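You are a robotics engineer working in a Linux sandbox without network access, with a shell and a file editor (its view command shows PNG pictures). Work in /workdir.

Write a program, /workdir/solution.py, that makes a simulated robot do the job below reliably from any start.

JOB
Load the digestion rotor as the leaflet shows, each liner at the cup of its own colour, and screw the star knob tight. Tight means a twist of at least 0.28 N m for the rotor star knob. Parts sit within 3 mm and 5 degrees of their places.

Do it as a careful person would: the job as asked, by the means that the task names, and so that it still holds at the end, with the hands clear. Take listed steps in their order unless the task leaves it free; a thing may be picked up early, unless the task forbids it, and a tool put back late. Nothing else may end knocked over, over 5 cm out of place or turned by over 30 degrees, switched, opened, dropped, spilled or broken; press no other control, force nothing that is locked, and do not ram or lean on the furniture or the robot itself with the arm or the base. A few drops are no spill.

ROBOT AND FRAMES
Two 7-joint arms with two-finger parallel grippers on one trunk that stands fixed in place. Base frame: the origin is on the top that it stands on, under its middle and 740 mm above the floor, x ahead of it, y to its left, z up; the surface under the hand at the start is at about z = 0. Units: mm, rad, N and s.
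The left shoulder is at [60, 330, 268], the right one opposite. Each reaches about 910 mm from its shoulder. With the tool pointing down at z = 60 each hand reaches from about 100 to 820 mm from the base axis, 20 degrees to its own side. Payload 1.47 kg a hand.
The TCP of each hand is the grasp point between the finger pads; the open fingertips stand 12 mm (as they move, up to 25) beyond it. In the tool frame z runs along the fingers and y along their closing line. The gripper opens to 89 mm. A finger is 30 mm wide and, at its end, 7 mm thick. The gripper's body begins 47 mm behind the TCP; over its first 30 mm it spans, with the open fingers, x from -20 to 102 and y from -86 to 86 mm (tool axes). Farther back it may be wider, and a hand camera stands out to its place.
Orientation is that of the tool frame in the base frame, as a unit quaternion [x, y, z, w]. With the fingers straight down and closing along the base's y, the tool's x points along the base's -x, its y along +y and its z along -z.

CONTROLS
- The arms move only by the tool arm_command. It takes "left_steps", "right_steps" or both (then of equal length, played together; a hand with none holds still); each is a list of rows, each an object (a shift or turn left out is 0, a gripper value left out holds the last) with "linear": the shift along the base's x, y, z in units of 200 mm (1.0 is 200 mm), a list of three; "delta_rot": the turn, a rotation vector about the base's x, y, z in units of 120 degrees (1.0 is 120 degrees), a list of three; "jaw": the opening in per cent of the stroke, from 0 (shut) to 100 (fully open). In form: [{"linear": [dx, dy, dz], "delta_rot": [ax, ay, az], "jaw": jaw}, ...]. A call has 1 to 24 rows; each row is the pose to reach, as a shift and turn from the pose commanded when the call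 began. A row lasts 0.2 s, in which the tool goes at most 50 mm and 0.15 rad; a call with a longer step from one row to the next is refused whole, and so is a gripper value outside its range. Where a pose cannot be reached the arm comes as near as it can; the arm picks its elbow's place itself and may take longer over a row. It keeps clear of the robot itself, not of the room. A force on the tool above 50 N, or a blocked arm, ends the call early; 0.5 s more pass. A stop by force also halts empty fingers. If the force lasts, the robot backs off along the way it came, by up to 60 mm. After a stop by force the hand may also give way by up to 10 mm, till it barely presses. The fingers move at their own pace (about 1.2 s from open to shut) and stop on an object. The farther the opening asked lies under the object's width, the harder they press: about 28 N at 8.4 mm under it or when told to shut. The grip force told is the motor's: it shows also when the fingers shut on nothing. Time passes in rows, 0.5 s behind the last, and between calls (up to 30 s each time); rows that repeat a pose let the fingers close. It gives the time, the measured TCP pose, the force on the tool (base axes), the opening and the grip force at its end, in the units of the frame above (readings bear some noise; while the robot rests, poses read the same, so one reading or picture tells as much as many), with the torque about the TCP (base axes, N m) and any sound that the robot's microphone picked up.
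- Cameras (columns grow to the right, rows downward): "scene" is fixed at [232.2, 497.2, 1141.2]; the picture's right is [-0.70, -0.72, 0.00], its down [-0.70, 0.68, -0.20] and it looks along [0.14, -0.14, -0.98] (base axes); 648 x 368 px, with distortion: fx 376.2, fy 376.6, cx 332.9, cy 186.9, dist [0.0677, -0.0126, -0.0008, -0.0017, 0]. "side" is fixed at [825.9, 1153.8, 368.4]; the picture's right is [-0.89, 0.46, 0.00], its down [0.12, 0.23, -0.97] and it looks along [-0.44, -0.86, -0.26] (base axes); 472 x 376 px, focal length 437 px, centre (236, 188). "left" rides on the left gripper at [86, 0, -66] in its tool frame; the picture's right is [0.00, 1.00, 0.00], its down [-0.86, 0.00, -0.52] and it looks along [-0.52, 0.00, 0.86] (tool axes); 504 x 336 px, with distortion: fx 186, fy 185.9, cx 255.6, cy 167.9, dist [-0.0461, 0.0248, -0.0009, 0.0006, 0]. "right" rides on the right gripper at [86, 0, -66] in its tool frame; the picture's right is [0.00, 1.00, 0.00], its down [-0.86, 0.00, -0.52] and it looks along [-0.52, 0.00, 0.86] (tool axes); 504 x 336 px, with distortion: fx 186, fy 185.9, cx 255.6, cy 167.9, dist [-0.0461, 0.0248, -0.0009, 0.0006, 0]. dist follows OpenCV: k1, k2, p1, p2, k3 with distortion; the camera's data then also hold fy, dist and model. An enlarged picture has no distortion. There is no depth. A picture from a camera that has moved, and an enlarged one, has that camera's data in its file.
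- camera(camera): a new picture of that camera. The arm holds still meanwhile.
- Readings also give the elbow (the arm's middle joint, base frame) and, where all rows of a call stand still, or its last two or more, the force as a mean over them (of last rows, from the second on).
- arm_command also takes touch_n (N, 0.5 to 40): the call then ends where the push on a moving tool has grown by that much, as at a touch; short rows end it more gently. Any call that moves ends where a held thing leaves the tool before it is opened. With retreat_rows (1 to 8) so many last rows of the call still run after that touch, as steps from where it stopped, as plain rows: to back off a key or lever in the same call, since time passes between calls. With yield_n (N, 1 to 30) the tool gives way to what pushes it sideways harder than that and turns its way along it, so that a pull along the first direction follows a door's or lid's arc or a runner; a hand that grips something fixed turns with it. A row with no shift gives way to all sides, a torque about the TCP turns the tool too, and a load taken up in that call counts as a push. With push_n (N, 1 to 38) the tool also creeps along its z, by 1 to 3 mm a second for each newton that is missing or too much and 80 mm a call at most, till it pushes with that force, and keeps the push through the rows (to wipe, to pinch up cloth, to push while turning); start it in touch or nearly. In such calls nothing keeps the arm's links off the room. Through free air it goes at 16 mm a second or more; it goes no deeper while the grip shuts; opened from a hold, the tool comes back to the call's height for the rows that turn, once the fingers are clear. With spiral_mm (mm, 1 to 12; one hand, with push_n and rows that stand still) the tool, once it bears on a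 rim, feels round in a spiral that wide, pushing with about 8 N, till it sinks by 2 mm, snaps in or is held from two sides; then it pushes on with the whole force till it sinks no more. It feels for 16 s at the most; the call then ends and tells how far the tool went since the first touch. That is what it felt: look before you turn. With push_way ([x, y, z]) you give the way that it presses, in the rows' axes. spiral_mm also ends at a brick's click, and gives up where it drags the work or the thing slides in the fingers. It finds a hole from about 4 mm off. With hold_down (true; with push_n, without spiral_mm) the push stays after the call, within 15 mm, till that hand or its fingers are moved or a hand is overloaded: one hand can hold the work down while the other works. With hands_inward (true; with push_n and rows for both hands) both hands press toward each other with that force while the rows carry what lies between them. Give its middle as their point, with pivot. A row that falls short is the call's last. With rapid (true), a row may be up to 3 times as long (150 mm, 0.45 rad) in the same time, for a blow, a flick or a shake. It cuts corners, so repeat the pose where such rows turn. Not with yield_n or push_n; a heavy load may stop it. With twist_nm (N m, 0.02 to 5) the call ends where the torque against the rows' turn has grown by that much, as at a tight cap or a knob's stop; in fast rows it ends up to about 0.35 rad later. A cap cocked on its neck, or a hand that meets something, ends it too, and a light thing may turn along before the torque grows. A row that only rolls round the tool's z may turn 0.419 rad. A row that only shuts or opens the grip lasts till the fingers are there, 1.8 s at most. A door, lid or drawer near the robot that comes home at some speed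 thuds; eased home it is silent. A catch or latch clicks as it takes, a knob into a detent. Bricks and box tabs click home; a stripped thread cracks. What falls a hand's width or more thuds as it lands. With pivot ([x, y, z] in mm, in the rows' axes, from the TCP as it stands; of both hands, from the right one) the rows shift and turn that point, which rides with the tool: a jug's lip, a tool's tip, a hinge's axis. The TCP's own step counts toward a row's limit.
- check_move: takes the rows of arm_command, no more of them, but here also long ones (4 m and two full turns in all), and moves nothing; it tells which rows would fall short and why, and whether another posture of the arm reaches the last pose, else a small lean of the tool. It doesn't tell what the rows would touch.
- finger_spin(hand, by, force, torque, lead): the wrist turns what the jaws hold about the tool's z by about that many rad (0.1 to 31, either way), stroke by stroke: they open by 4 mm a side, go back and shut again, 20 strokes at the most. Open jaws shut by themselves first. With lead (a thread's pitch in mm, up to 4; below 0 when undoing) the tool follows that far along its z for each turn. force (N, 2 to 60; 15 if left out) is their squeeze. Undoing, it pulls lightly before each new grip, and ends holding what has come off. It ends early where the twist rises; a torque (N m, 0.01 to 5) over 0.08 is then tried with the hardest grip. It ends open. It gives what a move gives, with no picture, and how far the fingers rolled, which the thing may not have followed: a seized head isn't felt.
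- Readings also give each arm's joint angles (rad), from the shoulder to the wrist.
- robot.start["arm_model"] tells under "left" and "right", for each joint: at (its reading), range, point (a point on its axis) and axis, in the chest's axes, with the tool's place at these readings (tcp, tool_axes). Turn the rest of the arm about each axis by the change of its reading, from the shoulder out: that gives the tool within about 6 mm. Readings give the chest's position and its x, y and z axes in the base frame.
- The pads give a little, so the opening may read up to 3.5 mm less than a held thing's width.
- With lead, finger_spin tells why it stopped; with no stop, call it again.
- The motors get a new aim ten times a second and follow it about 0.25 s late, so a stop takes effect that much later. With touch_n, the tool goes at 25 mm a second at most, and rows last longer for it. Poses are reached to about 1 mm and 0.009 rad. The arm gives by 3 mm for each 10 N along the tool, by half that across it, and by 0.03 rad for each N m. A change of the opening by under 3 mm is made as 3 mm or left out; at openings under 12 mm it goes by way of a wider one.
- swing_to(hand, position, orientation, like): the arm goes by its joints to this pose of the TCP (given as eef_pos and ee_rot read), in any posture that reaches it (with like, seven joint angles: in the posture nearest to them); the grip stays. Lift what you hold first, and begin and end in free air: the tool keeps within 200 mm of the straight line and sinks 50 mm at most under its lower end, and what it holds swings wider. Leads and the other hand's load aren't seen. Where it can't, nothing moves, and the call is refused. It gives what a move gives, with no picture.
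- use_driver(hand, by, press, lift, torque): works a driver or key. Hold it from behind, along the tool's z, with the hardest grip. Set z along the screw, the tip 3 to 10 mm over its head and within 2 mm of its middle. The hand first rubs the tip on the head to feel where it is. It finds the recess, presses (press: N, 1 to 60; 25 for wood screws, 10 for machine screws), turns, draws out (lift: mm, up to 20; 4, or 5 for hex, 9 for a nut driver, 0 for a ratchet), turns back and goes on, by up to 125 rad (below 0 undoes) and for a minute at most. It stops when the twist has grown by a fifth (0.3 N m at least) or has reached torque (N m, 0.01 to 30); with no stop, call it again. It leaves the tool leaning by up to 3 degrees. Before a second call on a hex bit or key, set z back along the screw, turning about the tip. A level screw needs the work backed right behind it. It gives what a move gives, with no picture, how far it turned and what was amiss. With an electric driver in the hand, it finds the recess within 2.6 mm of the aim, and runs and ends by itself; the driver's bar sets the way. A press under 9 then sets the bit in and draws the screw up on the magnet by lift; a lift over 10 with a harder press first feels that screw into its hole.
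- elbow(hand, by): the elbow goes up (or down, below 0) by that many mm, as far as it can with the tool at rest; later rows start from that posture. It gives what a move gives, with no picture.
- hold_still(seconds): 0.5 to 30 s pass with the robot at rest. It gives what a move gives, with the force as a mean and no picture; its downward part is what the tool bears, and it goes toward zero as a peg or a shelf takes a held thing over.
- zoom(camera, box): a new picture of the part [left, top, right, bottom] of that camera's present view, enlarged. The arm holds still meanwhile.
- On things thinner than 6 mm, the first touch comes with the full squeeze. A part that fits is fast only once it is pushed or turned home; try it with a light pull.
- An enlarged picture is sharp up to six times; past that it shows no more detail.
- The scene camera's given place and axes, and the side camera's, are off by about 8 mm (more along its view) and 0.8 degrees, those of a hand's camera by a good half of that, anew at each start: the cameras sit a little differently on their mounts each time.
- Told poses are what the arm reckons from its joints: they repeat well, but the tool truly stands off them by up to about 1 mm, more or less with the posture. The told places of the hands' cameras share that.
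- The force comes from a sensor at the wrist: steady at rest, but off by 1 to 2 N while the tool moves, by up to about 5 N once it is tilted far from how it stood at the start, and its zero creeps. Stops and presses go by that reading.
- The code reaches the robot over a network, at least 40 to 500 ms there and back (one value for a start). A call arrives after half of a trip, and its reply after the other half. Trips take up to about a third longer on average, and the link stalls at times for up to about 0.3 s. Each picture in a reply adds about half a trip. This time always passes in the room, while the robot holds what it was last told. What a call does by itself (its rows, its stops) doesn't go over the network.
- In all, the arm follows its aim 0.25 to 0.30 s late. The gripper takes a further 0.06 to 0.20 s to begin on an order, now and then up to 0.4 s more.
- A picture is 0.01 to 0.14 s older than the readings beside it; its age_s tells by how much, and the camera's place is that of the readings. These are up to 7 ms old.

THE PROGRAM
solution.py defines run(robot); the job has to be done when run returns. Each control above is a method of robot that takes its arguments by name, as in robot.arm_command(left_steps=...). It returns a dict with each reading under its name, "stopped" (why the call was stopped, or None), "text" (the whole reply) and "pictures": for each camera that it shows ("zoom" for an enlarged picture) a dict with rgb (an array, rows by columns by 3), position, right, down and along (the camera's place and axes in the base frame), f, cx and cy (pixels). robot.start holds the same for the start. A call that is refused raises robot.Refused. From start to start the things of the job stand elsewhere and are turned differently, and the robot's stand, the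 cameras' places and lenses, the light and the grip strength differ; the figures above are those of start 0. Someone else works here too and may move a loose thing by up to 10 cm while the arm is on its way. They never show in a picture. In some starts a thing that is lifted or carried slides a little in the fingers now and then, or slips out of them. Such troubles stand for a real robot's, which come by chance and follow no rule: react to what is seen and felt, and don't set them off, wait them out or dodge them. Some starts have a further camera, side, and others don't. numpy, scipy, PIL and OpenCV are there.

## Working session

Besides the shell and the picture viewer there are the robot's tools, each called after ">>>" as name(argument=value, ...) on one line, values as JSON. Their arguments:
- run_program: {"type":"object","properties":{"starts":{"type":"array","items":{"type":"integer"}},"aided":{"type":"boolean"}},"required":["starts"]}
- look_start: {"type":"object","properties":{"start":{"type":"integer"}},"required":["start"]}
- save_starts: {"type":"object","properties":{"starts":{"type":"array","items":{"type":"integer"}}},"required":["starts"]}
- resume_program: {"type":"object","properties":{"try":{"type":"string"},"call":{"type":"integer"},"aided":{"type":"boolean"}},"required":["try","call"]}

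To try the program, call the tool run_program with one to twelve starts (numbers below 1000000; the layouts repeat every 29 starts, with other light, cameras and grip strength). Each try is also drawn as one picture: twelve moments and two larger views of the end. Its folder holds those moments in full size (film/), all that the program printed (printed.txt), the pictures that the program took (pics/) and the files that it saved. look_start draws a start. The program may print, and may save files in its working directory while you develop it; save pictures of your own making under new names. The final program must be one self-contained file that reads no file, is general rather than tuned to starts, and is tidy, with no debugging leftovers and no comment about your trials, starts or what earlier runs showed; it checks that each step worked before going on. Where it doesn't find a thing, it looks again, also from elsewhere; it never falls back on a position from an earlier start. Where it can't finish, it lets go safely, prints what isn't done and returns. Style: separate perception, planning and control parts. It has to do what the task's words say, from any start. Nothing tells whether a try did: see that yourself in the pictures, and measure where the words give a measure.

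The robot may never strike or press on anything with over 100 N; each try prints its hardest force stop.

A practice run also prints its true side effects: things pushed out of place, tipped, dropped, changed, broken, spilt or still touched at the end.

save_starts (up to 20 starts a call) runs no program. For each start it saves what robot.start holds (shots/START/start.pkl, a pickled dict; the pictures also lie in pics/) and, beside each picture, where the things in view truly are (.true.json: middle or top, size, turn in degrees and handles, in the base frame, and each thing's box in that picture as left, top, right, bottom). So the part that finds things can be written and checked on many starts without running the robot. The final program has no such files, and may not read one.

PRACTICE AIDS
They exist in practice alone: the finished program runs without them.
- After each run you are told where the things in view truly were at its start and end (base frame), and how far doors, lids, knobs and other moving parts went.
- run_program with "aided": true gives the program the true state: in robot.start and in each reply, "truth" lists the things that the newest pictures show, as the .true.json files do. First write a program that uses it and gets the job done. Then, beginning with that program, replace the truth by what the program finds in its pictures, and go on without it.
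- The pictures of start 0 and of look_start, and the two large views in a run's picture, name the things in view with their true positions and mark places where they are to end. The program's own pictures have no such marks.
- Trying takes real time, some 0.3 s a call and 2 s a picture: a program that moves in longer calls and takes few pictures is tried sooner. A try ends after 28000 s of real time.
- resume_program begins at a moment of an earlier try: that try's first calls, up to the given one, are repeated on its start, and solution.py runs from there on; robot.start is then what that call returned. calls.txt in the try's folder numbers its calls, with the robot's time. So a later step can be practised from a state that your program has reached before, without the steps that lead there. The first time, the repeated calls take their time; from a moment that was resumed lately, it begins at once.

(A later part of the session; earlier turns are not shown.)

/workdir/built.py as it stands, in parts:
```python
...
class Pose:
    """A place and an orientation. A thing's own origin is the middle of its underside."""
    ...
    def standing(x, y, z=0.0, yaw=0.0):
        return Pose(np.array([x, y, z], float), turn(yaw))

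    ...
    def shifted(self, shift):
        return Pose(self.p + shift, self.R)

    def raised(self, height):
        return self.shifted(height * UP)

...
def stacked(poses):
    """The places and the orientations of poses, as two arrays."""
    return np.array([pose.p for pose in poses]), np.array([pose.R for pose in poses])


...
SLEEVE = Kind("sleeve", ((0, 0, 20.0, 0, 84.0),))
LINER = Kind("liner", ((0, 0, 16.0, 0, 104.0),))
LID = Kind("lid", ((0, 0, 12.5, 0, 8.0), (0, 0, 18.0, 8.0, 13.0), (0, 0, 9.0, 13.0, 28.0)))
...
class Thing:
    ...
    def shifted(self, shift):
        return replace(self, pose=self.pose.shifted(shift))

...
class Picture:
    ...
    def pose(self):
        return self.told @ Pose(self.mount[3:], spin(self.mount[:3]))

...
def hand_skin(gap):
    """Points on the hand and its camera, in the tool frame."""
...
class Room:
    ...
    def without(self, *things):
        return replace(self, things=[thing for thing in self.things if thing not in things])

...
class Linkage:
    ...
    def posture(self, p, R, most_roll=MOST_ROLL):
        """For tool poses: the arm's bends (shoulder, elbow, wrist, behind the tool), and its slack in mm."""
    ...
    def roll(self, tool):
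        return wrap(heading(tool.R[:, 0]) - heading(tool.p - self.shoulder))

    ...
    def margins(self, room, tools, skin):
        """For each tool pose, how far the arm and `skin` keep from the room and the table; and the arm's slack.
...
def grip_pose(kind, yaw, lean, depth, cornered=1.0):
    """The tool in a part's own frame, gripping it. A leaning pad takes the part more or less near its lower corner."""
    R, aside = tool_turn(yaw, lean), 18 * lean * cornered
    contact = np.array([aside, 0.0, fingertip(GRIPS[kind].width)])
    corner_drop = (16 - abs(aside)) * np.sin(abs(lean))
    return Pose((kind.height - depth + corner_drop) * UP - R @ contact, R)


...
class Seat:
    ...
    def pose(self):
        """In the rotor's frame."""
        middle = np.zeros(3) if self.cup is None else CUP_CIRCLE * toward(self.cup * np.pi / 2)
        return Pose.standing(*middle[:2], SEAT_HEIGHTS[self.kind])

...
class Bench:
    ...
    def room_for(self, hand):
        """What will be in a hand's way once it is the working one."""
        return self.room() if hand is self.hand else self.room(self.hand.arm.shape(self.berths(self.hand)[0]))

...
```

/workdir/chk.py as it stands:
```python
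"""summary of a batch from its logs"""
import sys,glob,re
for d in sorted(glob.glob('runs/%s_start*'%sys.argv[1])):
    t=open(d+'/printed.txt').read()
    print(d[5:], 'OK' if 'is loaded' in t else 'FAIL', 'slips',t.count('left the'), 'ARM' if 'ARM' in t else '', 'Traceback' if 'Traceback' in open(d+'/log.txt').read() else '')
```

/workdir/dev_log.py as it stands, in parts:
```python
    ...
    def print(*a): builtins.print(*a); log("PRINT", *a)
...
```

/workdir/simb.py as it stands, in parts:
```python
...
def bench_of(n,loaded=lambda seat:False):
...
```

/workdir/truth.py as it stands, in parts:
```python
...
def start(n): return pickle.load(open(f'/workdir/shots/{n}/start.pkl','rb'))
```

>>> run_program(starts=[350,359,360,361,362,363,364,365,366,367,368,369])

```text
start 350: the program ran to its end; ended at 688 s after 458 calls; force stops 0; side effects: none; picture: runs/082_start350/film.png
truly, at the start (base frame, mm): digestion rotor middle [339.0, 198.0, 84.0], turned -135.0 degrees; pressure sleeve middle [267.0, 48.0, 42.0], turned 168.0 degrees; red banded liner middle [271.0, -95.0, 52.0], turned 158.0 degrees; liner lid middle [272.0, 341.0, 14.0], turned 38.0 degrees; pressure sleeve middle [301.0, 503.0, 42.0], turned -25.0 degrees; yellow banded liner middle [217.0, 104.0, 52.0], turned -4.0 degrees; liner lid middle [507.0, 274.0, 14.0], turned 132.0 degrees; pressure sleeve middle [445.0, 303.0, 42.0], turned -81.0 degrees; green banded liner middle [317.0, -45.0, 52.0], turned 24.0 degrees; liner lid middle [163.0, 254.0, 14.0], turned -144.0 degrees; pressure sleeve middle [526.0, 426.0, 42.0], turned 159.0 degrees; blue banded liner middle [106.0, 193.0, 52.0], turned -5.0 degrees; liner lid middle [24.0, -95.0, 14.0], turned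 34.0 degrees; rotor clamping cross middle [721.0, 415.0, 15.0], turned 31.0 degrees; rotor star knob middle [142.0, -45.0, 11.0], turned -79.0 degrees; leaflet middle [558.0, 2.0, 133.0], turned -134.0 degrees
truly, at the end (base frame, mm): digestion rotor middle [339.0, 198.0, 84.0], turned -135.0 degrees; pressure sleeve middle [340.0, 255.0, 56.0], turned -83.0 degrees; red banded liner middle [340.0, 255.0, 66.0], turned -162.0 degrees; liner lid middle [340.0, 255.0, 124.0], turned 58.0 degrees; pressure sleeve middle [396.0, 197.0, 56.0], turned -85.0 degrees; yellow banded liner middle [284.0, 199.0, 66.0], turned -100.0 degrees; liner lid middle [284.0, 199.0, 124.0], turned 32.0 degrees; pressure sleeve middle [340.0, 141.0, 56.0], turned -172.0 degrees; green banded liner middle [340.0, 141.0, 66.0], turned 45.0 degrees; liner lid middle [396.0, 198.0, 124.0], turned -124.0 degrees; pressure sleeve middle [284.0, 199.0, 56.0], turned -1.0 degrees; blue banded liner middle [396.0, 198.0, 66.0], turned 45.0 degrees; liner lid middle [340.0, 142.0, 124.0], turned 104.0 degrees; rotor clamping cross middle [340.0, 198.0, 138.0], turned 45.0 degrees; rotor star knob middle [339.0, 198.0, 164.0], turned -43.0 degrees
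The rotor is loaded and the knob tightened to 0.51 N m.
real 551 s, cpu 38 s, calls 458

start 359: the program ran to its end; ended at 726 s after 494 calls; force stops 0; side effects: none; picture: runs/082_start359/film.png
truly, at the start (base frame, mm): digestion rotor middle [339.0, 173.0, 84.0], turned -136.0 degrees; pressure sleeve middle [519.0, 282.0, 42.0], turned -72.0 degrees; red banded liner middle [283.0, -123.0, 52.0], turned -7.0 degrees; liner lid middle [413.0, 410.0, 14.0], turned 63.0 degrees; pressure sleeve middle [473.0, 444.0, 42.0], turned -34.0 degrees; yellow banded liner middle [258.0, 58.0, 52.0], turned -120.0 degrees; liner lid middle [193.0, 393.0, 14.0], turned -107.0 degrees; pressure sleeve middle [399.0, 599.0, 42.0], turned 139.0 degrees; green banded liner middle [302.0, -15.0, 52.0], turned 84.0 degrees; liner lid middle [469.0, 225.0, 14.0], turned -36.0 degrees; pressure sleeve middle [449.0, 357.0, 42.0], turned -52.0 degrees; blue banded liner middle [68.0, 70.0, 52.0], turned 94.0 degrees; liner lid middle [45.0, 158.0, 14.0], turned 100.0 degrees; rotor clamping cross middle [635.0, 462.0, 15.0], turned 161.0 degrees; rotor star knob middle [239.0, -71.0, 11.0], turned 163.0 degrees; leaflet middle [562.0, 5.0, 133.0], turned -132.0 degrees
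truly, at the end (base frame, mm): digestion rotor middle [338.0, 172.0, 84.0], turned -137.0 degrees; pressure sleeve middle [340.0, 228.0, 56.0], turned 16.0 degrees; red banded liner middle [341.0, 228.0, 66.0], turned 109.0 degrees; liner lid middle [340.0, 228.0, 124.0], turned 61.0 degrees; pressure sleeve middle [282.0, 174.0, 56.0], turned 165.0 degrees; yellow banded liner middle [282.0, 174.0, 66.0], turned 149.0 degrees; liner lid middle [394.0, 170.0, 124.0], turned -159.0 degrees; pressure sleeve middle [394.0, 170.0, 56.0], turned 100.0 degrees; green banded liner middle [336.0, 116.0, 66.0], turned 85.0 degrees; liner lid middle [282.0, 174.0, 124.0], turned -158.0 degrees; pressure sleeve middle [336.0, 116.0, 56.0], turned -144.0 degrees; blue banded liner middle [394.0, 170.0, 66.0], turned 160.0 degrees; liner lid middle [336.0, 116.0, 124.0], turned 117.0 degrees; rotor clamping cross middle [339.0, 172.0, 138.0], turned 133.0 degrees; rotor star knob middle [338.0, 172.0, 164.0], turned -170.0 degrees
sleeve at the yellow cup: a move was stopped: stopped in row 5 (left hand): the held thing left the tool; the commanded pose is now the measured one
The rotor is loaded and the knob tightened to 0.48 N m.
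real 565 s, cpu 40 s, calls 494

start 360: the program ran to its end; ended at 804 s after 450 calls; force stops 0; side effects: none; picture: runs/082_start360/film.png
truly, at the start (base frame, mm): digestion rotor middle [253.0, 204.0, 84.0], turned -66.0 degrees; pressure sleeve middle [377.0, 88.0, 42.0], turned 38.0 degrees; red banded liner middle [162.0, -63.0, 52.0], turned -68.0 degrees; liner lid middle [370.0, 355.0, 14.0], turned 99.0 degrees; pressure sleeve middle [446.0, 234.0, 42.0], turned -117.0 degrees; yellow banded liner middle [196.0, -14.0, 52.0], turned 60.0 degrees; liner lid middle [563.0, 280.0, 14.0], turned 94.0 degrees; pressure sleeve middle [471.0, 166.0, 42.0], turned 122.0 degrees; green banded liner middle [322.0, -31.0, 52.0], turned -64.0 degrees; liner lid middle [192.0, 413.0, 14.0], turned -52.0 degrees; pressure sleeve middle [450.0, 445.0, 42.0], turned -35.0 degrees; blue banded liner middle [252.0, -96.0, 52.0], turned -78.0 degrees; liner lid middle [86.0, 147.0, 14.0], turned -91.0 degrees; rotor clamping cross middle [606.0, 464.0, 15.0], turned -144.0 degrees; rotor star knob middle [35.0, -132.0, 11.0], turned -67.0 degrees; leaflet middle [511.0, -62.0, 133.0], turned -135.0 degrees
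truly, at the end (base frame, mm): digestion rotor middle [253.0, 204.0, 84.0], turned -66.0 degrees; pressure sleeve middle [305.0, 183.0, 56.0], turned 57.0 degrees; red banded liner middle [200.0, 225.0, 66.0], turned -6.0 degrees; liner lid middle [200.0, 224.0, 124.0], turned -42.0 degrees; pressure sleeve middle [273.0, 256.0, 56.0], turned -19.0 degrees; yellow banded liner middle [233.0, 151.0, 66.0], turned 57.0 degrees; liner lid middle [273.0, 256.0, 124.0], turned 104.0 degrees; pressure sleeve middle [232.0, 151.0, 56.0], turned 60.0 degrees; green banded liner middle [305.0, 183.0, 66.0], turned -30.0 degrees; liner lid middle [305.0, 183.0, 124.0], turned -113.0 degrees; pressure sleeve middle [200.0, 225.0, 56.0], turned -166.0 degrees; blue banded liner middle [273.0, 256.0, 66.0], turned 20.0 degrees; liner lid middle [233.0, 151.0, 124.0], turned -61.0 degrees; rotor clamping cross middle [253.0, 203.0, 138.0], turned -156.0 degrees; rotor star knob middle [253.0, 204.0, 164.0], turned 147.0 degrees
The rotor is loaded and the knob tightened to 0.46 N m.
real 627 s, cpu 68 s, calls 450

start 361: the program ran to its end; ended at 843 s after 483 calls; force stops 0; side effects: none; picture: runs/082_start361/film.png
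truly, at the start (base frame, mm): digestion rotor middle [184.0, 174.0, 84.0], turned -47.0 degrees; pressure sleeve middle [436.0, 273.0, 42.0], turned -38.0 degrees; red banded liner middle [231.0, -88.0, 52.0], turned -71.0 degrees; liner lid middle [347.0, 413.0, 14.0], turned -135.0 degrees; pressure sleeve middle [334.0, 248.0, 42.0], turned -47.0 degrees; yellow banded liner middle [157.0, -48.0, 52.0], turned -114.0 degrees; liner lid middle [386.0, 98.0, 14.0], turned 175.0 degrees; pressure sleeve middle [372.0, 319.0, 42.0], turned -129.0 degrees; green banded liner middle [308.0, -9.0, 52.0], turned 38.0 degrees; liner lid middle [168.0, -135.0, 14.0], turned -97.0 degrees; pressure sleeve middle [584.0, 238.0, 42.0], turned -116.0 degrees; blue banded liner middle [85.0, 39.0, 52.0], turned 34.0 degrees; liner lid middle [242.0, 10.0, 14.0], turned -77.0 degrees; rotor clamping cross middle [554.0, 485.0, 15.0], turned -64.0 degrees; rotor star knob middle [97.0, -104.0, 11.0], turned 11.0 degrees; leaflet middle [500.0, -44.0, 133.0], turned -133.0 degrees
truly, at the end (base frame, mm): digestion rotor middle [184.0, 174.0, 84.0], turned -47.0 degrees; pressure sleeve middle [239.0, 172.0, 56.0], turned -60.0 degrees; red banded liner middle [128.0, 175.0, 66.0], turned -176.0 degrees; liner lid middle [240.0, 172.0, 124.0], turned 173.0 degrees; pressure sleeve middle [185.0, 230.0, 56.0], turned 31.0 degrees; yellow banded liner middle [182.0, 117.0, 66.0], turned -97.0 degrees; liner lid middle [128.0, 175.0, 124.0], turned 84.0 degrees; pressure sleeve middle [128.0, 175.0, 56.0], turned 29.0 degrees; green banded liner middle [240.0, 172.0, 66.0], turned 68.0 degrees; liner lid middle [182.0, 117.0, 124.0], turned -33.0 degrees; pressure sleeve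 middle [182.0, 117.0, 56.0], turned -158.0 degrees; blue banded liner middle [185.0, 230.0, 66.0], turned -108.0 degrees; liner lid middle [185.0, 230.0, 124.0], turned 11.0 degrees; rotor clamping cross middle [184.0, 174.0, 138.0], turned -137.0 degrees; rotor star knob middle [184.0, 174.0, 164.0], turned 26.0 degrees
lid at the yellow cup: the part is no longer where it was
The rotor is loaded and the knob tightened to 0.50 N m.
real 616 s, cpu 56 s, calls 483

start 362: the program ran to its end; ended at 696 s after 464 calls; force stops 0; side effects: none; picture: runs/082_start362/film.png
truly, at the start (base frame, mm): digestion rotor middle [355.0, -229.0, 84.0], turned -51.0 degrees; pressure sleeve middle [59.0, -202.0, 42.0], turned 25.0 degrees; red banded liner middle [707.0, -241.0, 52.0], turned -88.0 degrees; liner lid middle [433.0, -92.0, 14.0], turned -166.0 degrees; pressure sleeve middle [281.0, -65.0, 42.0], turned 150.0 degrees; yellow banded liner middle [470.0, -328.0, 52.0], turned -174.0 degrees; liner lid middle [246.0, -374.0, 14.0], turned -35.0 degrees; pressure sleeve middle [234.0, -141.0, 42.0], turned 5.0 degrees; green banded liner middle [540.0, -242.0, 52.0], turned -41.0 degrees; liner lid middle [632.0, -292.0, 14.0], turned -59.0 degrees; pressure sleeve middle [177.0, -38.0, 42.0], turned -112.0 degrees; blue banded liner middle [554.0, -372.0, 52.0], turned -147.0 degrees; liner lid middle [402.0, -405.0, 14.0], turned 143.0 degrees; rotor clamping cross middle [162.0, 133.0, 15.0], turned 85.0 degrees; rotor star knob middle [698.0, -458.0, 11.0], turned -10.0 degrees; leaflet middle [564.0, 0.0, 133.0], turned -44.0 degrees
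truly, at the end (base frame, mm): digestion rotor middle [355.0, -229.0, 84.0], turned -51.0 degrees; pressure sleeve middle [411.0, -236.0, 56.0], turned -44.0 degrees; red banded liner middle [300.0, -223.0, 66.0], turned 10.0 degrees; liner lid middle [300.0, -222.0, 124.0], turned -74.0 degrees; pressure sleeve middle [300.0, -223.0, 56.0], turned -118.0 degrees; yellow banded liner middle [349.0, -285.0, 66.0], turned 117.0 degrees; liner lid middle [411.0, -236.0, 124.0], turned -2.0 degrees; pressure sleeve middle [349.0, -285.0, 56.0], turned -102.0 degrees; green banded liner middle [411.0, -236.0, 66.0], turned -36.0 degrees; liner lid middle [349.0, -285.0, 124.0], turned -74.0 degrees; pressure sleeve middle [362.0, -174.0, 56.0], turned -138.0 degrees; blue banded liner middle [362.0, -174.0, 66.0], turned -95.0 degrees; liner lid middle [361.0, -174.0, 124.0], turned -174.0 degrees; rotor clamping cross middle [355.0, -229.0, 138.0], turned 128.0 degrees; rotor star knob middle [355.0, -229.0, 164.0], turned 25.0 degrees
The rotor is loaded and the knob tightened to 0.45 N m.
real 563 s, cpu 39 s, calls 464

start 363: the program ran to its end; ended at 884 s after 462 calls; force stops 0; side effects: none; picture: runs/082_start363/film.png
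truly, at the start (base frame, mm): digestion rotor middle [333.0, 221.0, 84.0], turned -127.0 degrees; pressure sleeve middle [404.0, 86.0, 42.0], turned -74.0 degrees; red banded liner middle [205.0, -49.0, 52.0], turned 38.0 degrees; liner lid middle [555.0, 320.0, 14.0], turned 100.0 degrees; pressure sleeve middle [252.0, 414.0, 42.0], turned 92.0 degrees; yellow banded liner middle [204.0, 88.0, 52.0], turned -155.0 degrees; liner lid middle [429.0, 410.0, 14.0], turned -22.0 degrees; pressure sleeve middle [517.0, 186.0, 42.0], turned -174.0 degrees; green banded liner middle [369.0, 28.0, 52.0], turned -72.0 degrees; liner lid middle [273.0, 11.0, 14.0], turned -88.0 degrees; pressure sleeve middle [632.0, 233.0, 42.0], turned 96.0 degrees; blue banded liner middle [169.0, 6.0, 52.0], turned 77.0 degrees; liner lid middle [156.0, 135.0, 14.0], turned 97.0 degrees; rotor clamping cross middle [489.0, 543.0, 15.0], turned -8.0 degrees; rotor star knob middle [255.0, -130.0, 11.0], turned 113.0 degrees; leaflet middle [529.0, -26.0, 133.0], turned -135.0 degrees
truly, at the end (base frame, mm): digestion rotor middle [333.0, 221.0, 84.0], turned -127.0 degrees; pressure sleeve middle [277.0, 213.0, 56.0], turned 134.0 degrees; red banded liner middle [325.0, 277.0, 66.0], turned 172.0 degrees; liner lid middle [278.0, 213.0, 124.0], turned 8.0 degrees; pressure sleeve middle [341.0, 166.0, 56.0], turned -15.0 degrees; yellow banded liner middle [278.0, 213.0, 66.0], turned 121.0 degrees; liner lid middle [341.0, 165.0, 124.0], turned -63.0 degrees; pressure sleeve middle [326.0, 277.0, 56.0], turned -87.0 degrees; green banded liner middle [341.0, 165.0, 66.0], turned -73.0 degrees; liner lid middle [325.0, 277.0, 124.0], turned -10.0 degrees; pressure sleeve middle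 [388.0, 229.0, 56.0], turned 144.0 degrees; blue banded liner middle [388.0, 229.0, 66.0], turned 128.0 degrees; liner lid middle [389.0, 229.0, 124.0], turned 135.0 degrees; rotor clamping cross middle [333.0, 221.0, 138.0], turned -37.0 degrees; rotor star knob middle [333.0, 221.0, 164.0], turned -90.0 degrees
liner at the blue cup: a move was stopped: stopped in row 5 (left hand): the held thing left the tool; the commanded pose is now the measured one
The rotor is loaded and the knob tightened to 0.46 N m.
real 614 s, cpu 35 s, calls 462

start 364: the program ran to its end; ended at 777 s after 470 calls; force stops 0; side effects: none; picture: runs/082_start364/film.png
truly, at the start (base frame, mm): digestion rotor middle [341.0, 211.0, 84.0], turned -137.0 degrees; pressure sleeve middle [693.0, 246.0, 42.0], turned -31.0 degrees; red banded liner middle [245.0, -77.0, 52.0], turned 136.0 degrees; liner lid middle [398.0, 334.0, 14.0], turned -139.0 degrees; pressure sleeve middle [574.0, 246.0, 42.0], turned 144.0 degrees; yellow banded liner middle [100.0, 171.0, 52.0], turned -64.0 degrees; liner lid middle [603.0, 356.0, 14.0], turned -76.0 degrees; pressure sleeve middle [633.0, 431.0, 42.0], turned 99.0 degrees; green banded liner middle [370.0, 42.0, 52.0], turned -135.0 degrees; liner lid middle [221.0, 356.0, 14.0], turned -173.0 degrees; pressure sleeve middle [263.0, 434.0, 42.0], turned 97.0 degrees; blue banded liner middle [228.0, 100.0, 52.0], turned -117.0 degrees; liner lid middle [297.0, -17.0, 14.0], turned 28.0 degrees; rotor clamping cross middle [497.0, 562.0, 15.0], turned 86.0 degrees; rotor star knob middle [132.0, -91.0, 11.0], turned -158.0 degrees; leaflet middle [531.0, -16.0, 133.0], turned -134.0 degrees
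truly, at the end (base frame, mm): digestion rotor middle [341.0, 211.0, 84.0], turned -137.0 degrees; pressure sleeve middle [397.0, 210.0, 56.0], turned -61.0 degrees; red banded liner middle [343.0, 267.0, 66.0], turned -106.0 degrees; liner lid middle [339.0, 155.0, 124.0], turned 169.0 degrees; pressure sleeve middle [285.0, 213.0, 56.0], turned 11.0 degrees; yellow banded liner middle [285.0, 213.0, 66.0], turned -146.0 degrees; liner lid middle [343.0, 267.0, 124.0], turned -48.0 degrees; pressure sleeve middle [339.0, 155.0, 56.0], turned 21.0 degrees; green banded liner middle [339.0, 155.0, 66.0], turned -146.0 degrees; liner lid middle [398.0, 210.0, 124.0], turned 155.0 degrees; pressure sleeve middle [342.0, 267.0, 56.0], turned 145.0 degrees; blue banded liner middle [397.0, 210.0, 66.0], turned -77.0 degrees; liner lid middle [284.0, 213.0, 124.0], turned -89.0 degrees; rotor clamping cross middle [341.0, 211.0, 138.0], turned 43.0 degrees; rotor star knob middle [341.0, 211.0, 164.0], turned -86.0 degrees
lid at the yellow cup: the part is no longer where it was
The rotor is loaded and the knob tightened to 0.46 N m.
real 599 s, cpu 39 s, calls 470

start 365: the program ran to its end; ended at 753 s after 499 calls; force stops 0; side effects: none; picture: runs/082_start365/film.png
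truly, at the start (base frame, mm): digestion rotor middle [339.0, 222.0, 84.0], turned 47.0 degrees; pressure sleeve middle [479.0, 278.0, 42.0], turned -89.0 degrees; red banded liner middle [196.0, -38.0, 52.0], turned -152.0 degrees; liner lid middle [476.0, 488.0, 14.0], turned -13.0 degrees; pressure sleeve middle [559.0, 305.0, 42.0], turned -72.0 degrees; yellow banded liner middle [254.0, 29.0, 52.0], turned -20.0 degrees; liner lid middle [582.0, 504.0, 14.0], turned -139.0 degrees; pressure sleeve middle [475.0, 161.0, 42.0], turned 101.0 degrees; green banded liner middle [320.0, 0.0, 52.0], turned -5.0 degrees; liner lid middle [417.0, 87.0, 14.0], turned -85.0 degrees; pressure sleeve middle [533.0, 203.0, 42.0], turned -146.0 degrees; blue banded liner middle [302.0, 64.0, 52.0], turned 34.0 degrees; liner lid middle [266.0, -119.0, 14.0], turned -134.0 degrees; rotor clamping cross middle [711.0, 440.0, 15.0], turned 4.0 degrees; rotor star knob middle [125.0, -3.0, 11.0], turned -91.0 degrees; leaflet middle [523.0, -25.0, 133.0], turned -135.0 degrees
truly, at the end (base frame, mm): digestion rotor middle [338.0, 222.0, 84.0], turned 46.0 degrees; pressure sleeve middle [339.0, 166.0, 56.0], turned -168.0 degrees; red banded liner middle [339.0, 166.0, 66.0], turned -130.0 degrees; liner lid middle [395.0, 223.0, 124.0], turned -96.0 degrees; pressure sleeve middle [337.0, 278.0, 56.0], turned 6.0 degrees; yellow banded liner middle [395.0, 222.0, 66.0], turned 22.0 degrees; liner lid middle [338.0, 278.0, 124.0], turned -113.0 degrees; pressure sleeve middle [394.0, 222.0, 56.0], turned 112.0 degrees; green banded liner middle [338.0, 278.0, 66.0], turned 98.0 degrees; liner lid middle [282.0, 221.0, 124.0], turned 156.0 degrees; pressure sleeve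 middle [281.0, 221.0, 56.0], turned 68.0 degrees; blue banded liner middle [281.0, 221.0, 66.0], turned 6.0 degrees; liner lid middle [340.0, 166.0, 124.0], turned -2.0 degrees; rotor clamping cross middle [338.0, 222.0, 138.0], turned -44.0 degrees; rotor star knob middle [338.0, 222.0, 164.0], turned -75.0 degrees
lid at the green cup: a move was stopped: stopped in row 8 (left hand): the held thing left the tool; the commanded pose is now the measured one
lid at the green cup: the part is no longer where it was
The rotor is loaded and the knob tightened to 0.45 N m.
real 587 s, cpu 42 s, calls 499

start 366: the program ran to its end; ended at 730 s after 465 calls; force stops 0; side effects: none; picture: runs/082_start366/film.png
truly, at the start (base frame, mm): digestion rotor middle [382.0, 139.0, 84.0], turned -37.0 degrees; pressure sleeve middle [224.0, 283.0, 42.0], turned 58.0 degrees; red banded liner middle [272.0, -83.0, 52.0], turned -160.0 degrees; liner lid middle [356.0, 366.0, 14.0], turned -7.0 degrees; pressure sleeve middle [562.0, 229.0, 42.0], turned 75.0 degrees; yellow banded liner middle [235.0, 200.0, 52.0], turned 23.0 degrees; liner lid middle [473.0, 259.0, 14.0], turned -88.0 degrees; pressure sleeve middle [487.0, 626.0, 42.0], turned -175.0 degrees; green banded liner middle [269.0, -8.0, 52.0], turned 144.0 degrees; liner lid middle [153.0, 221.0, 14.0], turned -77.0 degrees; pressure sleeve middle [614.0, 368.0, 42.0], turned 51.0 degrees; blue banded liner middle [166.0, 66.0, 52.0], turned -108.0 degrees; liner lid middle [206.0, -136.0, 14.0], turned -53.0 degrees; rotor clamping cross middle [477.0, 425.0, 15.0], turned 162.0 degrees; rotor star knob middle [108.0, 131.0, 11.0], turned -105.0 degrees; leaflet middle [544.0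, -25.0, 133.0], turned -136.0 degrees
truly, at the end (base frame, mm): digestion rotor middle [383.0, 139.0, 84.0], turned -37.0 degrees; pressure sleeve middle [439.0, 146.0, 56.0], turned 75.0 degrees; red banded liner middle [327.0, 130.0, 66.0], turned 61.0 degrees; liner lid middle [327.0, 130.0, 124.0], turned -99.0 degrees; pressure sleeve middle [391.0, 83.0, 56.0], turned 43.0 degrees; yellow banded liner middle [391.0, 83.0, 66.0], turned -1.0 degrees; liner lid middle [375.0, 194.0, 124.0], turned -30.0 degrees; pressure sleeve middle [375.0, 194.0, 56.0], turned -107.0 degrees; green banded liner middle [439.0, 147.0, 66.0], turned -175.0 degrees; liner lid middle [438.0, 146.0, 124.0], turned -59.0 degrees; pressure sleeve middle [328.0, 130.0, 56.0], turned -112.0 degrees; blue banded liner middle [374.0, 194.0, 66.0], turned 31.0 degrees; liner lid middle [391.0, 82.0, 124.0], turned -15.0 degrees; rotor clamping cross middle [383.0, 138.0, 138.0], turned 143.0 degrees; rotor star knob middle [383.0, 139.0, 164.0], turned -29.0 degrees
The rotor is loaded and the knob tightened to 0.48 N m.
real 576 s, cpu 40 s, calls 465

start 367: the program ran to its end; ended at 729 s after 451 calls; force stops 0; side effects: none; picture: runs/082_start367/film.png
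truly, at the start (base frame, mm): digestion rotor middle [323.0, 187.0, 84.0], turned -141.0 degrees; pressure sleeve middle [327.0, 487.0, 42.0], turned -2.0 degrees; red banded liner middle [194.0, -88.0, 52.0], turned -62.0 degrees; liner lid middle [530.0, 206.0, 14.0], turned 97.0 degrees; pressure sleeve middle [217.0, 336.0, 42.0], turned 72.0 degrees; yellow banded liner middle [202.0, 13.0, 52.0], turned -23.0 degrees; liner lid middle [149.0, 270.0, 14.0], turned -15.0 degrees; pressure sleeve middle [437.0, 372.0, 42.0], turned -49.0 degrees; green banded liner middle [289.0, -38.0, 52.0], turned -157.0 degrees; liner lid middle [260.0, 49.0, 14.0], turned 58.0 degrees; pressure sleeve middle [627.0, 434.0, 42.0], turned -96.0 degrees; blue banded liner middle [166.0, 118.0, 52.0], turned 69.0 degrees; liner lid middle [368.0, 33.0, 14.0], turned -114.0 degrees; rotor clamping cross middle [700.0, 295.0, 15.0], turned 134.0 degrees; rotor star knob middle [110.0, 51.0, 11.0], turned -1.0 degrees; leaflet middle [513.0, -30.0, 133.0], turned -135.0 degrees
truly, at the end (base frame, mm): digestion rotor middle [322.0, 187.0, 84.0], turned -141.0 degrees; pressure sleeve middle [316.0, 131.0, 56.0], turned -128.0 degrees; red banded liner middle [328.0, 243.0, 66.0], turned -46.0 degrees; liner lid middle [329.0, 243.0, 124.0], turned 101.0 degrees; pressure sleeve middle [378.0, 181.0, 56.0], turned 46.0 degrees; yellow banded liner middle [266.0, 193.0, 66.0], turned -120.0 degrees; liner lid middle [379.0, 181.0, 124.0], turned -21.0 degrees; pressure sleeve middle [328.0, 243.0, 56.0], turned 25.0 degrees; green banded liner middle [316.0, 131.0, 66.0], turned -170.0 degrees; liner lid middle [266.0, 193.0, 124.0], turned -4.0 degrees; pressure sleeve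 middle [266.0, 193.0, 56.0], turned 98.0 degrees; blue banded liner middle [378.0, 181.0, 66.0], turned 102.0 degrees; liner lid middle [316.0, 131.0, 124.0], turned -161.0 degrees; rotor clamping cross middle [323.0, 187.0, 138.0], turned 128.0 degrees; rotor star knob middle [322.0, 187.0, 164.0], turned -46.0 degrees
The rotor is loaded and the knob tightened to 0.46 N m.
real 576 s, cpu 33 s, calls 451

start 368: the program ran to its end; ended at 771 s after 509 calls; force stops 0; side effects: none; picture: runs/082_start368/film.png
truly, at the start (base frame, mm): digestion rotor middle [332.0, 178.0, 84.0], turned -131.0 degrees; pressure sleeve middle [593.0, 343.0, 42.0], turned 132.0 degrees; red banded liner middle [217.0, 3.0, 52.0], turned -104.0 degrees; liner lid middle [268.0, 341.0, 14.0], turned 117.0 degrees; pressure sleeve middle [461.0, 281.0, 42.0], turned -51.0 degrees; yellow banded liner middle [161.0, 296.0, 52.0], turned -97.0 degrees; liner lid middle [562.0, 425.0, 14.0], turned 167.0 degrees; pressure sleeve middle [376.0, 363.0, 42.0], turned 58.0 degrees; green banded liner middle [231.0, 83.0, 52.0], turned 172.0 degrees; liner lid middle [170.0, 148.0, 14.0], turned 52.0 degrees; pressure sleeve middle [514.0, 497.0, 42.0], turned 142.0 degrees; blue banded liner middle [169.0, 35.0, 52.0], turned -36.0 degrees; liner lid middle [101.0, 203.0, 14.0], turned -165.0 degrees; rotor clamping cross middle [711.0, 440.0, 15.0], turned -67.0 degrees; rotor star knob middle [60.0, 71.0, 11.0], turned -167.0 degrees; leaflet middle [604.0, 44.0, 133.0], turned -138.0 degrees
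truly, at the end (base frame, mm): digestion rotor middle [332.0, 178.0, 84.0], turned -131.0 degrees; pressure sleeve middle [389.0, 182.0, 56.0], turned 103.0 degrees; red banded liner middle [329.0, 234.0, 66.0], turned 17.0 degrees; liner lid middle [336.0, 122.0, 124.0], turned 80.0 degrees; pressure sleeve middle [329.0, 234.0, 56.0], turned 42.0 degrees; yellow banded liner middle [277.0, 175.0, 66.0], turned 159.0 degrees; liner lid middle [276.0, 174.0, 124.0], turned 30.0 degrees; pressure sleeve middle [336.0, 122.0, 56.0], turned -19.0 degrees; green banded liner middle [336.0, 122.0, 66.0], turned 174.0 degrees; liner lid middle [329.0, 234.0, 124.0], turned 144.0 degrees; pressure sleeve middle [277.0, 175.0, 56.0], turned -12.0 degrees; blue banded liner middle [389.0, 181.0, 66.0], turned 18.0 degrees; liner lid middle [389.0, 181.0, 124.0], turned -112.0 degrees; rotor clamping cross middle [333.0, 178.0, 138.0], turned -132.0 degrees; rotor star knob middle [332.0, 178.0, 164.0], turned -172.0 degrees
lid at the red cup: the part is no longer where it was
The rotor is loaded and the knob tightened to 0.45 N m.
real 583 s, cpu 45 s, calls 509

start 369: the program ran to its end; ended at 708 s after 460 calls; force stops 0; side effects: none; picture: runs/082_start369/film.png
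truly, at the start (base frame, mm): digestion rotor middle [330.0, -172.0, 84.0], turned -137.0 degrees; pressure sleeve middle [268.0, -365.0, 42.0], turned 110.0 degrees; red banded liner middle [557.0, -205.0, 52.0], turned 84.0 degrees; liner lid middle [294.0, 73.0, 14.0], turned 134.0 degrees; pressure sleeve middle [480.0, -125.0, 42.0], turned -70.0 degrees; yellow banded liner middle [455.0, -345.0, 52.0], turned -6.0 degrees; liner lid middle [197.0, -105.0, 14.0], turned -37.0 degrees; pressure sleeve middle [48.0, -183.0, 42.0], turned -171.0 degrees; green banded liner middle [496.0, -234.0, 52.0], turned -159.0 degrees; liner lid middle [393.0, -423.0, 14.0], turned 82.0 degrees; pressure sleeve middle [196.0, -313.0, 42.0], turned -135.0 degrees; blue banded liner middle [546.0, -466.0, 52.0], turned 145.0 degrees; liner lid middle [349.0, -475.0, 14.0], turned 99.0 degrees; rotor clamping cross middle [170.0, 108.0, 15.0], turned 49.0 degrees; rotor star knob middle [609.0, -366.0, 11.0], turned -107.0 degrees; leaflet middle [591.0, -32.0, 133.0], turned -45.0 degrees
truly, at the end (base frame, mm): digestion rotor middle [330.0, -172.0, 84.0], turned -137.0 degrees; pressure sleeve middle [328.0, -227.0, 56.0], turned 69.0 degrees; red banded liner middle [332.0, -115.0, 66.0], turned 124.0 degrees; liner lid middle [329.0, -227.0, 124.0], turned 62.0 degrees; pressure sleeve middle [274.0, -170.0, 56.0], turned 88.0 degrees; yellow banded liner middle [275.0, -170.0, 66.0], turned 144.0 degrees; liner lid middle [386.0, -173.0, 124.0], turned -59.0 degrees; pressure sleeve middle [332.0, -116.0, 56.0], turned 158.0 degrees; green banded liner middle [328.0, -227.0, 66.0], turned 126.0 degrees; liner lid middle [332.0, -115.0, 124.0], turned 140.0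 degrees; pressure sleeve middle [386.0, -173.0, 56.0], turned -128.0 degrees; blue banded liner middle [386.0, -173.0, 66.0], turned -179.0 degrees; liner lid middle [274.0, -169.0, 124.0], turned -113.0 degrees; rotor clamping cross middle [330.0, -171.0, 138.0], turned 43.0 degrees; rotor star knob middle [330.0, -172.0, 164.0], turned -69.0 degrees
The rotor is loaded and the knob tightened to 0.48 N m.
real 560 s, cpu 31 s, calls 460
```

```bash
cd /workdir && python3 chk.py 082; sed -e "s/^lost=.*/lost='-33 -72 0'/" mk_resume.py > mk_resume2.py && sed -i "s/^side=.*/side='left'/" mk_resume2.py && python3 mk_resume2.py runs/080_start350 311 && grep -n "b.lost\|str(seat) in\|h.side !=" dev_resume.py | cut -c1-400
```

```text
082_start350 OK slips 0  
082_start359 OK slips 1  
082_start360 OK slips 0  
082_start361 OK slips 0  
082_start362 OK slips 0  
082_start363 OK slips 1  
082_start364 OK slips 0  
082_start365 OK slips 1  
082_start366 OK slips 0  
082_start367 OK slips 0  
082_start368 OK slips 0  
082_start369 OK slips 0  
17:    b.hand, b.idle = sorted(b.hands, key=lambda h: h.side != "left")
21:            if str(seat) in ['sleeve at the yellow cup', 'sleeve at the red cup', 'sleeve at the green cup', 'sleeve at the blue cup', 'liner at the yellow cup', 'liner at the red cup', 'liner at the green cup', 'liner at the blue cup', 'lid at the yellow cup', 'lid at the red cup', 'lid at the green cup']: b.loaded[seat] = Thing(seat.kind, seat.pose, seat.colour if seat.kind is LINER else None
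22:        b.lost = [Thing(LID, Pose.standing(*[-33.0, -72.0]))]
```

>>> resume_program(try="080_start350", call=311)

```text
start 350: the program ran to its end; ended at 583 s after 113 calls; force stops 0; side effects: none; picture: runs/083_start350/film.png
truly, at the start (base frame, mm): digestion rotor middle [339.0, 198.0, 84.0], turned -135.0 degrees; pressure sleeve middle [267.0, 48.0, 42.0], turned 168.0 degrees; red banded liner middle [271.0, -95.0, 52.0], turned 158.0 degrees; liner lid middle [272.0, 341.0, 14.0], turned 38.0 degrees; pressure sleeve middle [301.0, 503.0, 42.0], turned -25.0 degrees; yellow banded liner middle [217.0, 104.0, 52.0], turned -4.0 degrees; liner lid middle [507.0, 274.0, 14.0], turned 132.0 degrees; pressure sleeve middle [445.0, 303.0, 42.0], turned -81.0 degrees; green banded liner middle [317.0, -45.0, 52.0], turned 24.0 degrees; liner lid middle [163.0, 254.0, 14.0], turned -144.0 degrees; pressure sleeve middle [526.0, 426.0, 42.0], turned 159.0 degrees; blue banded liner middle [106.0, 193.0, 52.0], turned -5.0 degrees; liner lid middle [24.0, -95.0, 14.0], turned 34.0 degrees; rotor clamping cross middle [721.0, 415.0, 15.0], turned 31.0 degrees; rotor star knob middle [142.0, -45.0, 11.0], turned -79.0 degrees; leaflet middle [558.0, 2.0, 133.0], turned -134.0 degrees
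truly, at the end (base frame, mm): digestion rotor middle [339.0, 198.0, 84.0], turned -135.0 degrees; pressure sleeve middle [339.0, 255.0, 56.0], turned -82.0 degrees; red banded liner middle [339.0, 255.0, 66.0], turned -162.0 degrees; liner lid middle [340.0, 255.0, 124.0], turned 58.0 degrees; pressure sleeve middle [339.0, 142.0, 56.0], turned -135.0 degrees; yellow banded liner middle [284.0, 199.0, 66.0], turned -97.0 degrees; liner lid middle [284.0, 199.0, 124.0], turned 32.0 degrees; pressure sleeve middle [396.0, 198.0, 56.0], turned -111.0 degrees; green banded liner middle [340.0, 142.0, 66.0], turned 46.0 degrees; liner lid middle [340.0, 142.0, 124.0], turned -134.0 degrees; pressure sleeve middle [284.0, 199.0, 56.0], turned -1.0 degrees; blue banded liner middle [396.0, 198.0, 66.0], turned 47.0 degrees; liner lid middle [-34.0, -72.0, 14.0], turned 32.0 degrees; rotor clamping cross middle [721.0, 415.0, 15.0], turned 31.0 degrees; rotor star knob middle [142.0, -45.0, 11.0], turned -79.0 degrees
lid at the blue cup: the arm can't reach the pose
lid at the blue cup: the arm can't reach the pose
lid at the blue cup: the arm can't reach the pose
lid at the blue cup: the arm can't reach the pose
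lid at the blue cup: the arm can't reach the pose
lid at the blue cup: the arm can't reach the pose
lid at the blue cup: the arm can't reach the pose
lid at the blue cup: the arm can't reach the pose
lid at the blue cup: the arm can't reach the pose
lid at the blue cup: the arm can't reach the pose
Stopped because 10 tries at one step failed. Not done: lid at the blue cup, cross, knob, tightening the knob.
real 87 s, cpu 30 s, calls 113
```

```bash
cd /workdir && cut -c1-420 runs/083_start350/log.txt | sed -n 1,75p
```

```text
  2 arrived left [ 0.77 -0.6  -0.24  2.27 -0.13  1.46 -2.06] 
  3 sight rotor 0.85 [339.93 199.07  -0.07] -1.57
  5 arrived left [ 1.36  0.09  0.46  1.68 -0.04  1.38 -2.17] 
  6 TEXT taken
  7 found lid [-33.78 -71.22  14.03] 0.00 0.88 None True True 
  8 found knob [141.93 -43.62  10.36] 0.00 0.94 None True True 
  9 arrived left [ 1.3  -0.11  0.47  1.89  0.05  1.35 -0.79] 
 11 found cross [698.32 398.22  15.08] 0.00 0.32 None True True 
 12 arrived left [ 1.22 -0.09  0.55  1.72  0.05  1.5   0.71] 
 14 arrived left [ 1.22 -0.11  0.54  1.88  0.06  1.36  2.15] 
 16 arrived left [ 0.63 -0.59 -0.14  2.31 -0.08  1.42  2.29] 
 19     [call 19 elbow] None 
 19 TEXT left hand out of reach, approached as far as the arm can: row 1
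 19 elbow raised 70.00 60.28 [ 0.82 -0.61 -0.28  2.3  -0.16  1.44  0.92]
 19 arrived left [ 0.82 -0.61 -0.28  2.3  -0.16  1.44  0.92] 
 22     [call 22 elbow] None 
 22 elbow raised 70.00 58.92 [ 0.81 -0.61 -0.27  2.3  -0.16  1.44 -0.58]
 22 arrived left [ 0.81 -0.61 -0.27  2.3  -0.16  1.44 -0.58] 
 24 found cross [722.65 416.34  14.97] 0.00 0.91 None True True 
 24 parts [[lid None [-33.00 -71.00]] [knob None [142.00 -44.00]] [cross None [723.00 416.00]]] []
 24 choice right -71.54 False
 25     [call 25 elbow] None 
 25 elbow raised 45.00 58.93 [ 0.81 -0.61 -0.27  2.3  -0.16  1.44 -0.58]
 26 swung left [-0.16 -0.47 -0.01  2.12 -0.    1.49 -0.6 ] [-0.03  0.8  -0.04]
 27 swung left [-0.77 -0.35 -0.01  1.92 -0.01  1.57 -0.45] [-0.32  0.14  0.22]
 28 swung left [-1.4  -0.23  0.    1.71  0.    1.67 -0.3 ] [ 1.38 -0.07  0.08]
 29 swung left [-1.91 -0.09 -0.09  1.46 -0.    1.78 -0.14] [ 0.31 -0.88 -0.06]
 30 swung left [-2.19  0.1  -0.48  1.12  0.05  1.93 -0.04] [ 0.61  0.2  -0.4 ]
 30 arrived left [-2.19  0.1  -0.48  1.12  0.05  1.93 -0.04] 
 32 swung right [ 0.74 -0.63  0.01  1.56 -0.01  2.29 -0.17] [-0.11  0.43 -0.8 ]
 33 swung right [ 0.95 -0.66  0.04  1.56 -0.04  2.4  -0.35] [-0.27 -0.23 -0.1 ]
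 34 swung right [ 1.27 -0.53  0.1   1.5  -0.13  2.42 -0.56] [-0.17  0.34 -0.3 ]
 35 swung right [ 1.44 -0.44  0.26  1.45 -0.23  2.42 -0.84] [ 0.12  0.12 -0.2 ]
 36 swung right [ 1.61 -0.39  0.43  1.45 -0.35  2.36 -1.1 ] [-0.02 -0.04  0.4 ]
 37 swung right [ 1.72 -0.59  0.55  2.02 -0.27  1.92 -1.18] [-0.11 -0.01 -0.21]
 38 swung right [ 2.43 -0.43  0.3   2.36 -0.44  1.61 -0.91] [-0.13  0.31 -0.33]
 39 swung right [ 2.03 -0.5   0.42  2.76 -0.52  1.12 -0.99] [ 0.56 -0.79 -0.42]
 39 arrived right [ 2.03 -0.5   0.42  2.76 -0.52  1.12 -0.99] cramped
 40 pick lid None [-33.31 -71.59   0.  ] moved [ 0.13 -0.37  0.  ] 0.83 [  1.96 273.12  44.42   1.71  -0.     0.7    0.  ]
 41 TEXT right hand would fall short: row 5 (row 5: the arm would meet the robot's body; short by 14.0 mm and 0.0 rad; no clear posture reaches the last pose from here; it does with the tool turned by [-0.209,
 41 check right hand would fall short: row 5 (row 5: the arm would meet the robot's body; short by 14.0 mm and 0.0 rad; no clear posture reaches the last pose from here; it does with the tool turned by [-0.209, 0.087, -0.122] rad about the base axes)
 41 TRACE 
 41 PRINT lid at the blue cup: the arm can't reach the pose
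 43 choice right -93.56 False
 45     [call 45 elbow] None 
 45 TEXT right hand out of reach, approached as far as the arm can: row 1
 45 elbow raised 45.00 26.21 [ 2.27 -0.46  0.18  2.75 -0.62  1.18 -0.9 ]
 46 swung right [ 2.03 -0.5   0.41  2.76 -0.53  1.12 -0.99] [-0.13  0.12  0.08]
 46 arrived right [ 2.03 -0.5   0.41  2.76 -0.53  1.12 -0.99] cramped
 47 pick lid None [-33.12 -71.79   0.  ] moved [-0.17 -0.05  0.  ] 0.83 [  1.96 272.87  44.42   1.71  -0.     0.7    0.  ]
 48 check right hand would fall short: row 5 (row 5: the arm would meet the robot's body; short by 14.0 mm and 0.0 rad; no clear posture reaches the last pose from here; it does with the tool turned by [-0.175, -0.105, -0.175] rad about the base axes)
 48 TRACE 
 48 PRINT lid at the blue cup: the arm can't reach the pose
 50 choice right -116.40 False
 52     [call 52 elbow] None 
 52 elbow raised 45.00 26.26 [ 2.26 -0.46  0.19  2.75 -0.62  1.18 -0.9 ]
 53 swung right [ 2.05 -0.5   0.4   2.76 -0.53  1.13 -0.98] [ 0.09  0.29 -0.02]
 53 arrived right [ 2.05 -0.5   0.4   2.76 -0.53  1.13 -0.98] cramped
 54 pick lid None [-33.01 -71.86   0.  ] moved [0.06 0.05 0.  ] 0.83 [  1.96 272.77  44.42   1.71  -0.     0.7    0.  ]
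 55 check right hand would fall short: row 5 (row 5: the arm would meet the robot's body; short by 14.0 mm and 0.0 rad; no clear posture reaches the last pose from here; it does with the tool turned by [-0.175, -0.105, -0.175] rad about the base axes)
 55 TRACE 
 55 PRINT lid at the blue cup: the arm can't reach the pose
 57 choice right -140.83 False
 59     [call 59 elbow] None 
 59 elbow raised 45.00 28.96 [ 2.25 -0.46  0.2   2.75 -0.61  1.18 -0.91]
 60 swung right [ 2.03 -0.5   0.41  2.76 -0.52  1.12 -0.99] [-0.05 -0.11  0.08]
 60 arrived right [ 2.03 -0.5   0.41  2.76 -0.52  1.12 -0.99] cramped
 61 pick lid None [-33.18 -71.83   0.  ] moved [-0.05 -0.01  0.  ] 0.84 [  1.96 272.86  44.42   1.71  -0.     0.7    0.  ]
 62 check right hand would fall short: row 5 (row 5: the arm would meet the robot's body; short by 14.0 mm and 0.0 rad; no clear posture reaches the last pose from here; it does with the tool turned by [-0.209, 0.087, -0.122] rad about the base axes)
 62 TRACE 
 62 PRINT lid at the blue cup: the arm can't reach the pose
 64 choice right -164.33 False
 66     [call 66 elbow] None 
 66 elbow raised 45.00 29.00 [ 2.25 -0.46  0.2   2.75 -0.61  1.18 -0.91]
 67 swung right [ 2.04 -0.5   0.41  2.76 -0.53  1.13 -0.99] [-0.09 -0.01 -0.02]
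```

```bash
cd /workdir && cat > t_350b.py <<'EOF'
from simb import *
b,L=bench_of(350,lambda s: s.kind in(SLEEVE,LINER) or s.kind is LID and s.colour!='blue')
lid=[t for t in b.loose if t.kind is LID][0]; lid.pose=Pose.standing(-33.4,-72)
print(np.array(start(350)['arm_model']['right']['range']))
for h in b.hands:
  room=b.room_for(h).without(lid); res=[]
  for lean in range(-60,70,10):
    for yaw in range(0,360,10):
        tool=lid.pose@grip_pose(LID,np.radians(yaw),np.radians(lean),13.)
        for mode in ('up','axis'):
            ts=[tool.raised(z) if mode=='up' else tool.shifted(-z*tool.R[:,2]) for z in (0,30,60,90,122)]
            m=h.arm.margins(room,ts,hand_skin(32))[0]; s=h.arm.posture(*stacked(ts),most_roll=3.2)[1]
            if s.min()>0: res.append((round(m.min(),1),mode,lean,yaw,round(h.arm.roll(tool),2),round(s.min()),m.round()))
  print(h.side)
  for r in sorted(res,key=lambda r:-r[0])[:14]: print('  ',r)
EOF
python3 t_350b.py
```

```text
[[-3.05  3.05]
 [-2.02  2.06]
 [-3.05  3.05]
 [-0.05  3.16]
 [-3.05  3.05]
 [-1.66  3.11]
 [-3.05  3.05]]
left
   (np.float64(0.8), 'axis', -60, 150, np.float64(-1.89), 86, array([ 2.,  8.,  9., 10.,  1.]))
   (np.float64(-0.5), 'up', 20, 290, np.float64(0.57), 112, array([-0., -0.,  1., 10., 11.]))
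   (np.float64(-2.2), 'up', 20, 300, np.float64(0.75), 105, array([-2., -2.,  2., 15., 12.]))
   (np.float64(-4.5), 'up', 20, 280, np.float64(0.4), 116, array([-4.,  2.,  3.,  8.,  9.]))
   (np.float64(-4.7), 'axis', -60, 10, np.float64(2.0), 62, array([-5., -4., 16., 23., 25.]))
   (np.float64(-5.1), 'up', -20, 130, np.float64(-2.22), 97, array([-5., -2.,  4.,  3., -3.]))
   (np.float64(-5.1), 'axis', -20, 130, np.float64(-2.22), 97, array([-5.,  2.,  5.,  0., -3.]))
   (np.float64(-5.1), 'up', 20, 310, np.float64(0.92), 97, array([-5., -2.,  4., 16., 17.]))
   (np.float64(-5.4), 'up', -30, 140, np.float64(-2.05), 102, array([-5., -0.,  5.,  9., 11.]))
   (np.float64(-5.4), 'up', 30, 320, np.float64(1.09), 102, array([-5., -0.,  5.,  9., 14.]))
   (np.float64(-6.5), 'up', -40, 150, np.float64(-1.88), 95, array([-7.,  2.,  3., 15., 19.]))
   (np.float64(-6.5), 'up', 40, 330, np.float64(1.26), 95, array([-7.,  2.,  3., 15., 19.]))
   (np.float64(-7.3), 'up', -60, 160, np.float64(-1.72), 81, array([-7., -1.,  2., 18., 23.]))
   (np.float64(-7.3), 'axis', -60, 160, np.float64(-1.72), 81, array([-7.,  3., 14., 31., 32.]))
right
   (np.float64(12.8), 'up', -60, 50, np.float64(-1.09), 7, array([13., 13., 15., 24., 29.]))
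   (np.float64(9.0), 'up', -60, 40, np.float64(-1.26), 34, array([ 9.,  9., 13., 22., 27.]))
   (np.float64(6.1), 'up', -60, 30, np.float64(-1.44), 48, array([ 6.,  6., 12., 21., 26.]))
   (np.float64(6.1), 'axis', -60, 30, np.float64(-1.44), 2, array([ 6., 28., 38., 50., 68.]))
   (np.float64(6.0), 'up', -50, 40, np.float64(-1.25), 25, array([ 6.,  6., 11., 22., 24.]))
   (np.float64(6.0), 'axis', -50, 40, np.float64(-1.25), 3, array([ 6., 29., 41., 56., 73.]))
   (np.float64(4.5), 'up', -40, 40, np.float64(-1.24), 18, array([ 4.,  4.,  9., 21.,  6.]))
   (np.float64(4.5), 'axis', -40, 40, np.float64(-1.24), 18, array([ 4., 23., 34., 46., 65.]))
   (np.float64(4.5), 'up', 40, 220, np.float64(1.9), 18, array([ 4.,  4.,  9., 21.,  6.]))
   (np.float64(4.5), 'axis', 40, 220, np.float64(1.9), 18, array([ 4., 23., 34., 46., 65.]))
   (np.float64(3.4), 'up', -50, 30, np.float64(-1.43), 49, array([ 3.,  3., 11., 21., 23.]))
   (np.float64(3.4), 'axis', -50, 30, np.float64(-1.43), 19, array([ 3., 18., 33., 45., 60.]))
   (np.float64(2.2), 'axis', -30, 40, np.float64(-1.24), 16, array([ 2., 18., 26., 26., 12.]))
   (np.float64(2.2), 'axis', 30, 220, np.float64(1.91), 16, array([ 2., 18., 27., 26., 12.]))
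```

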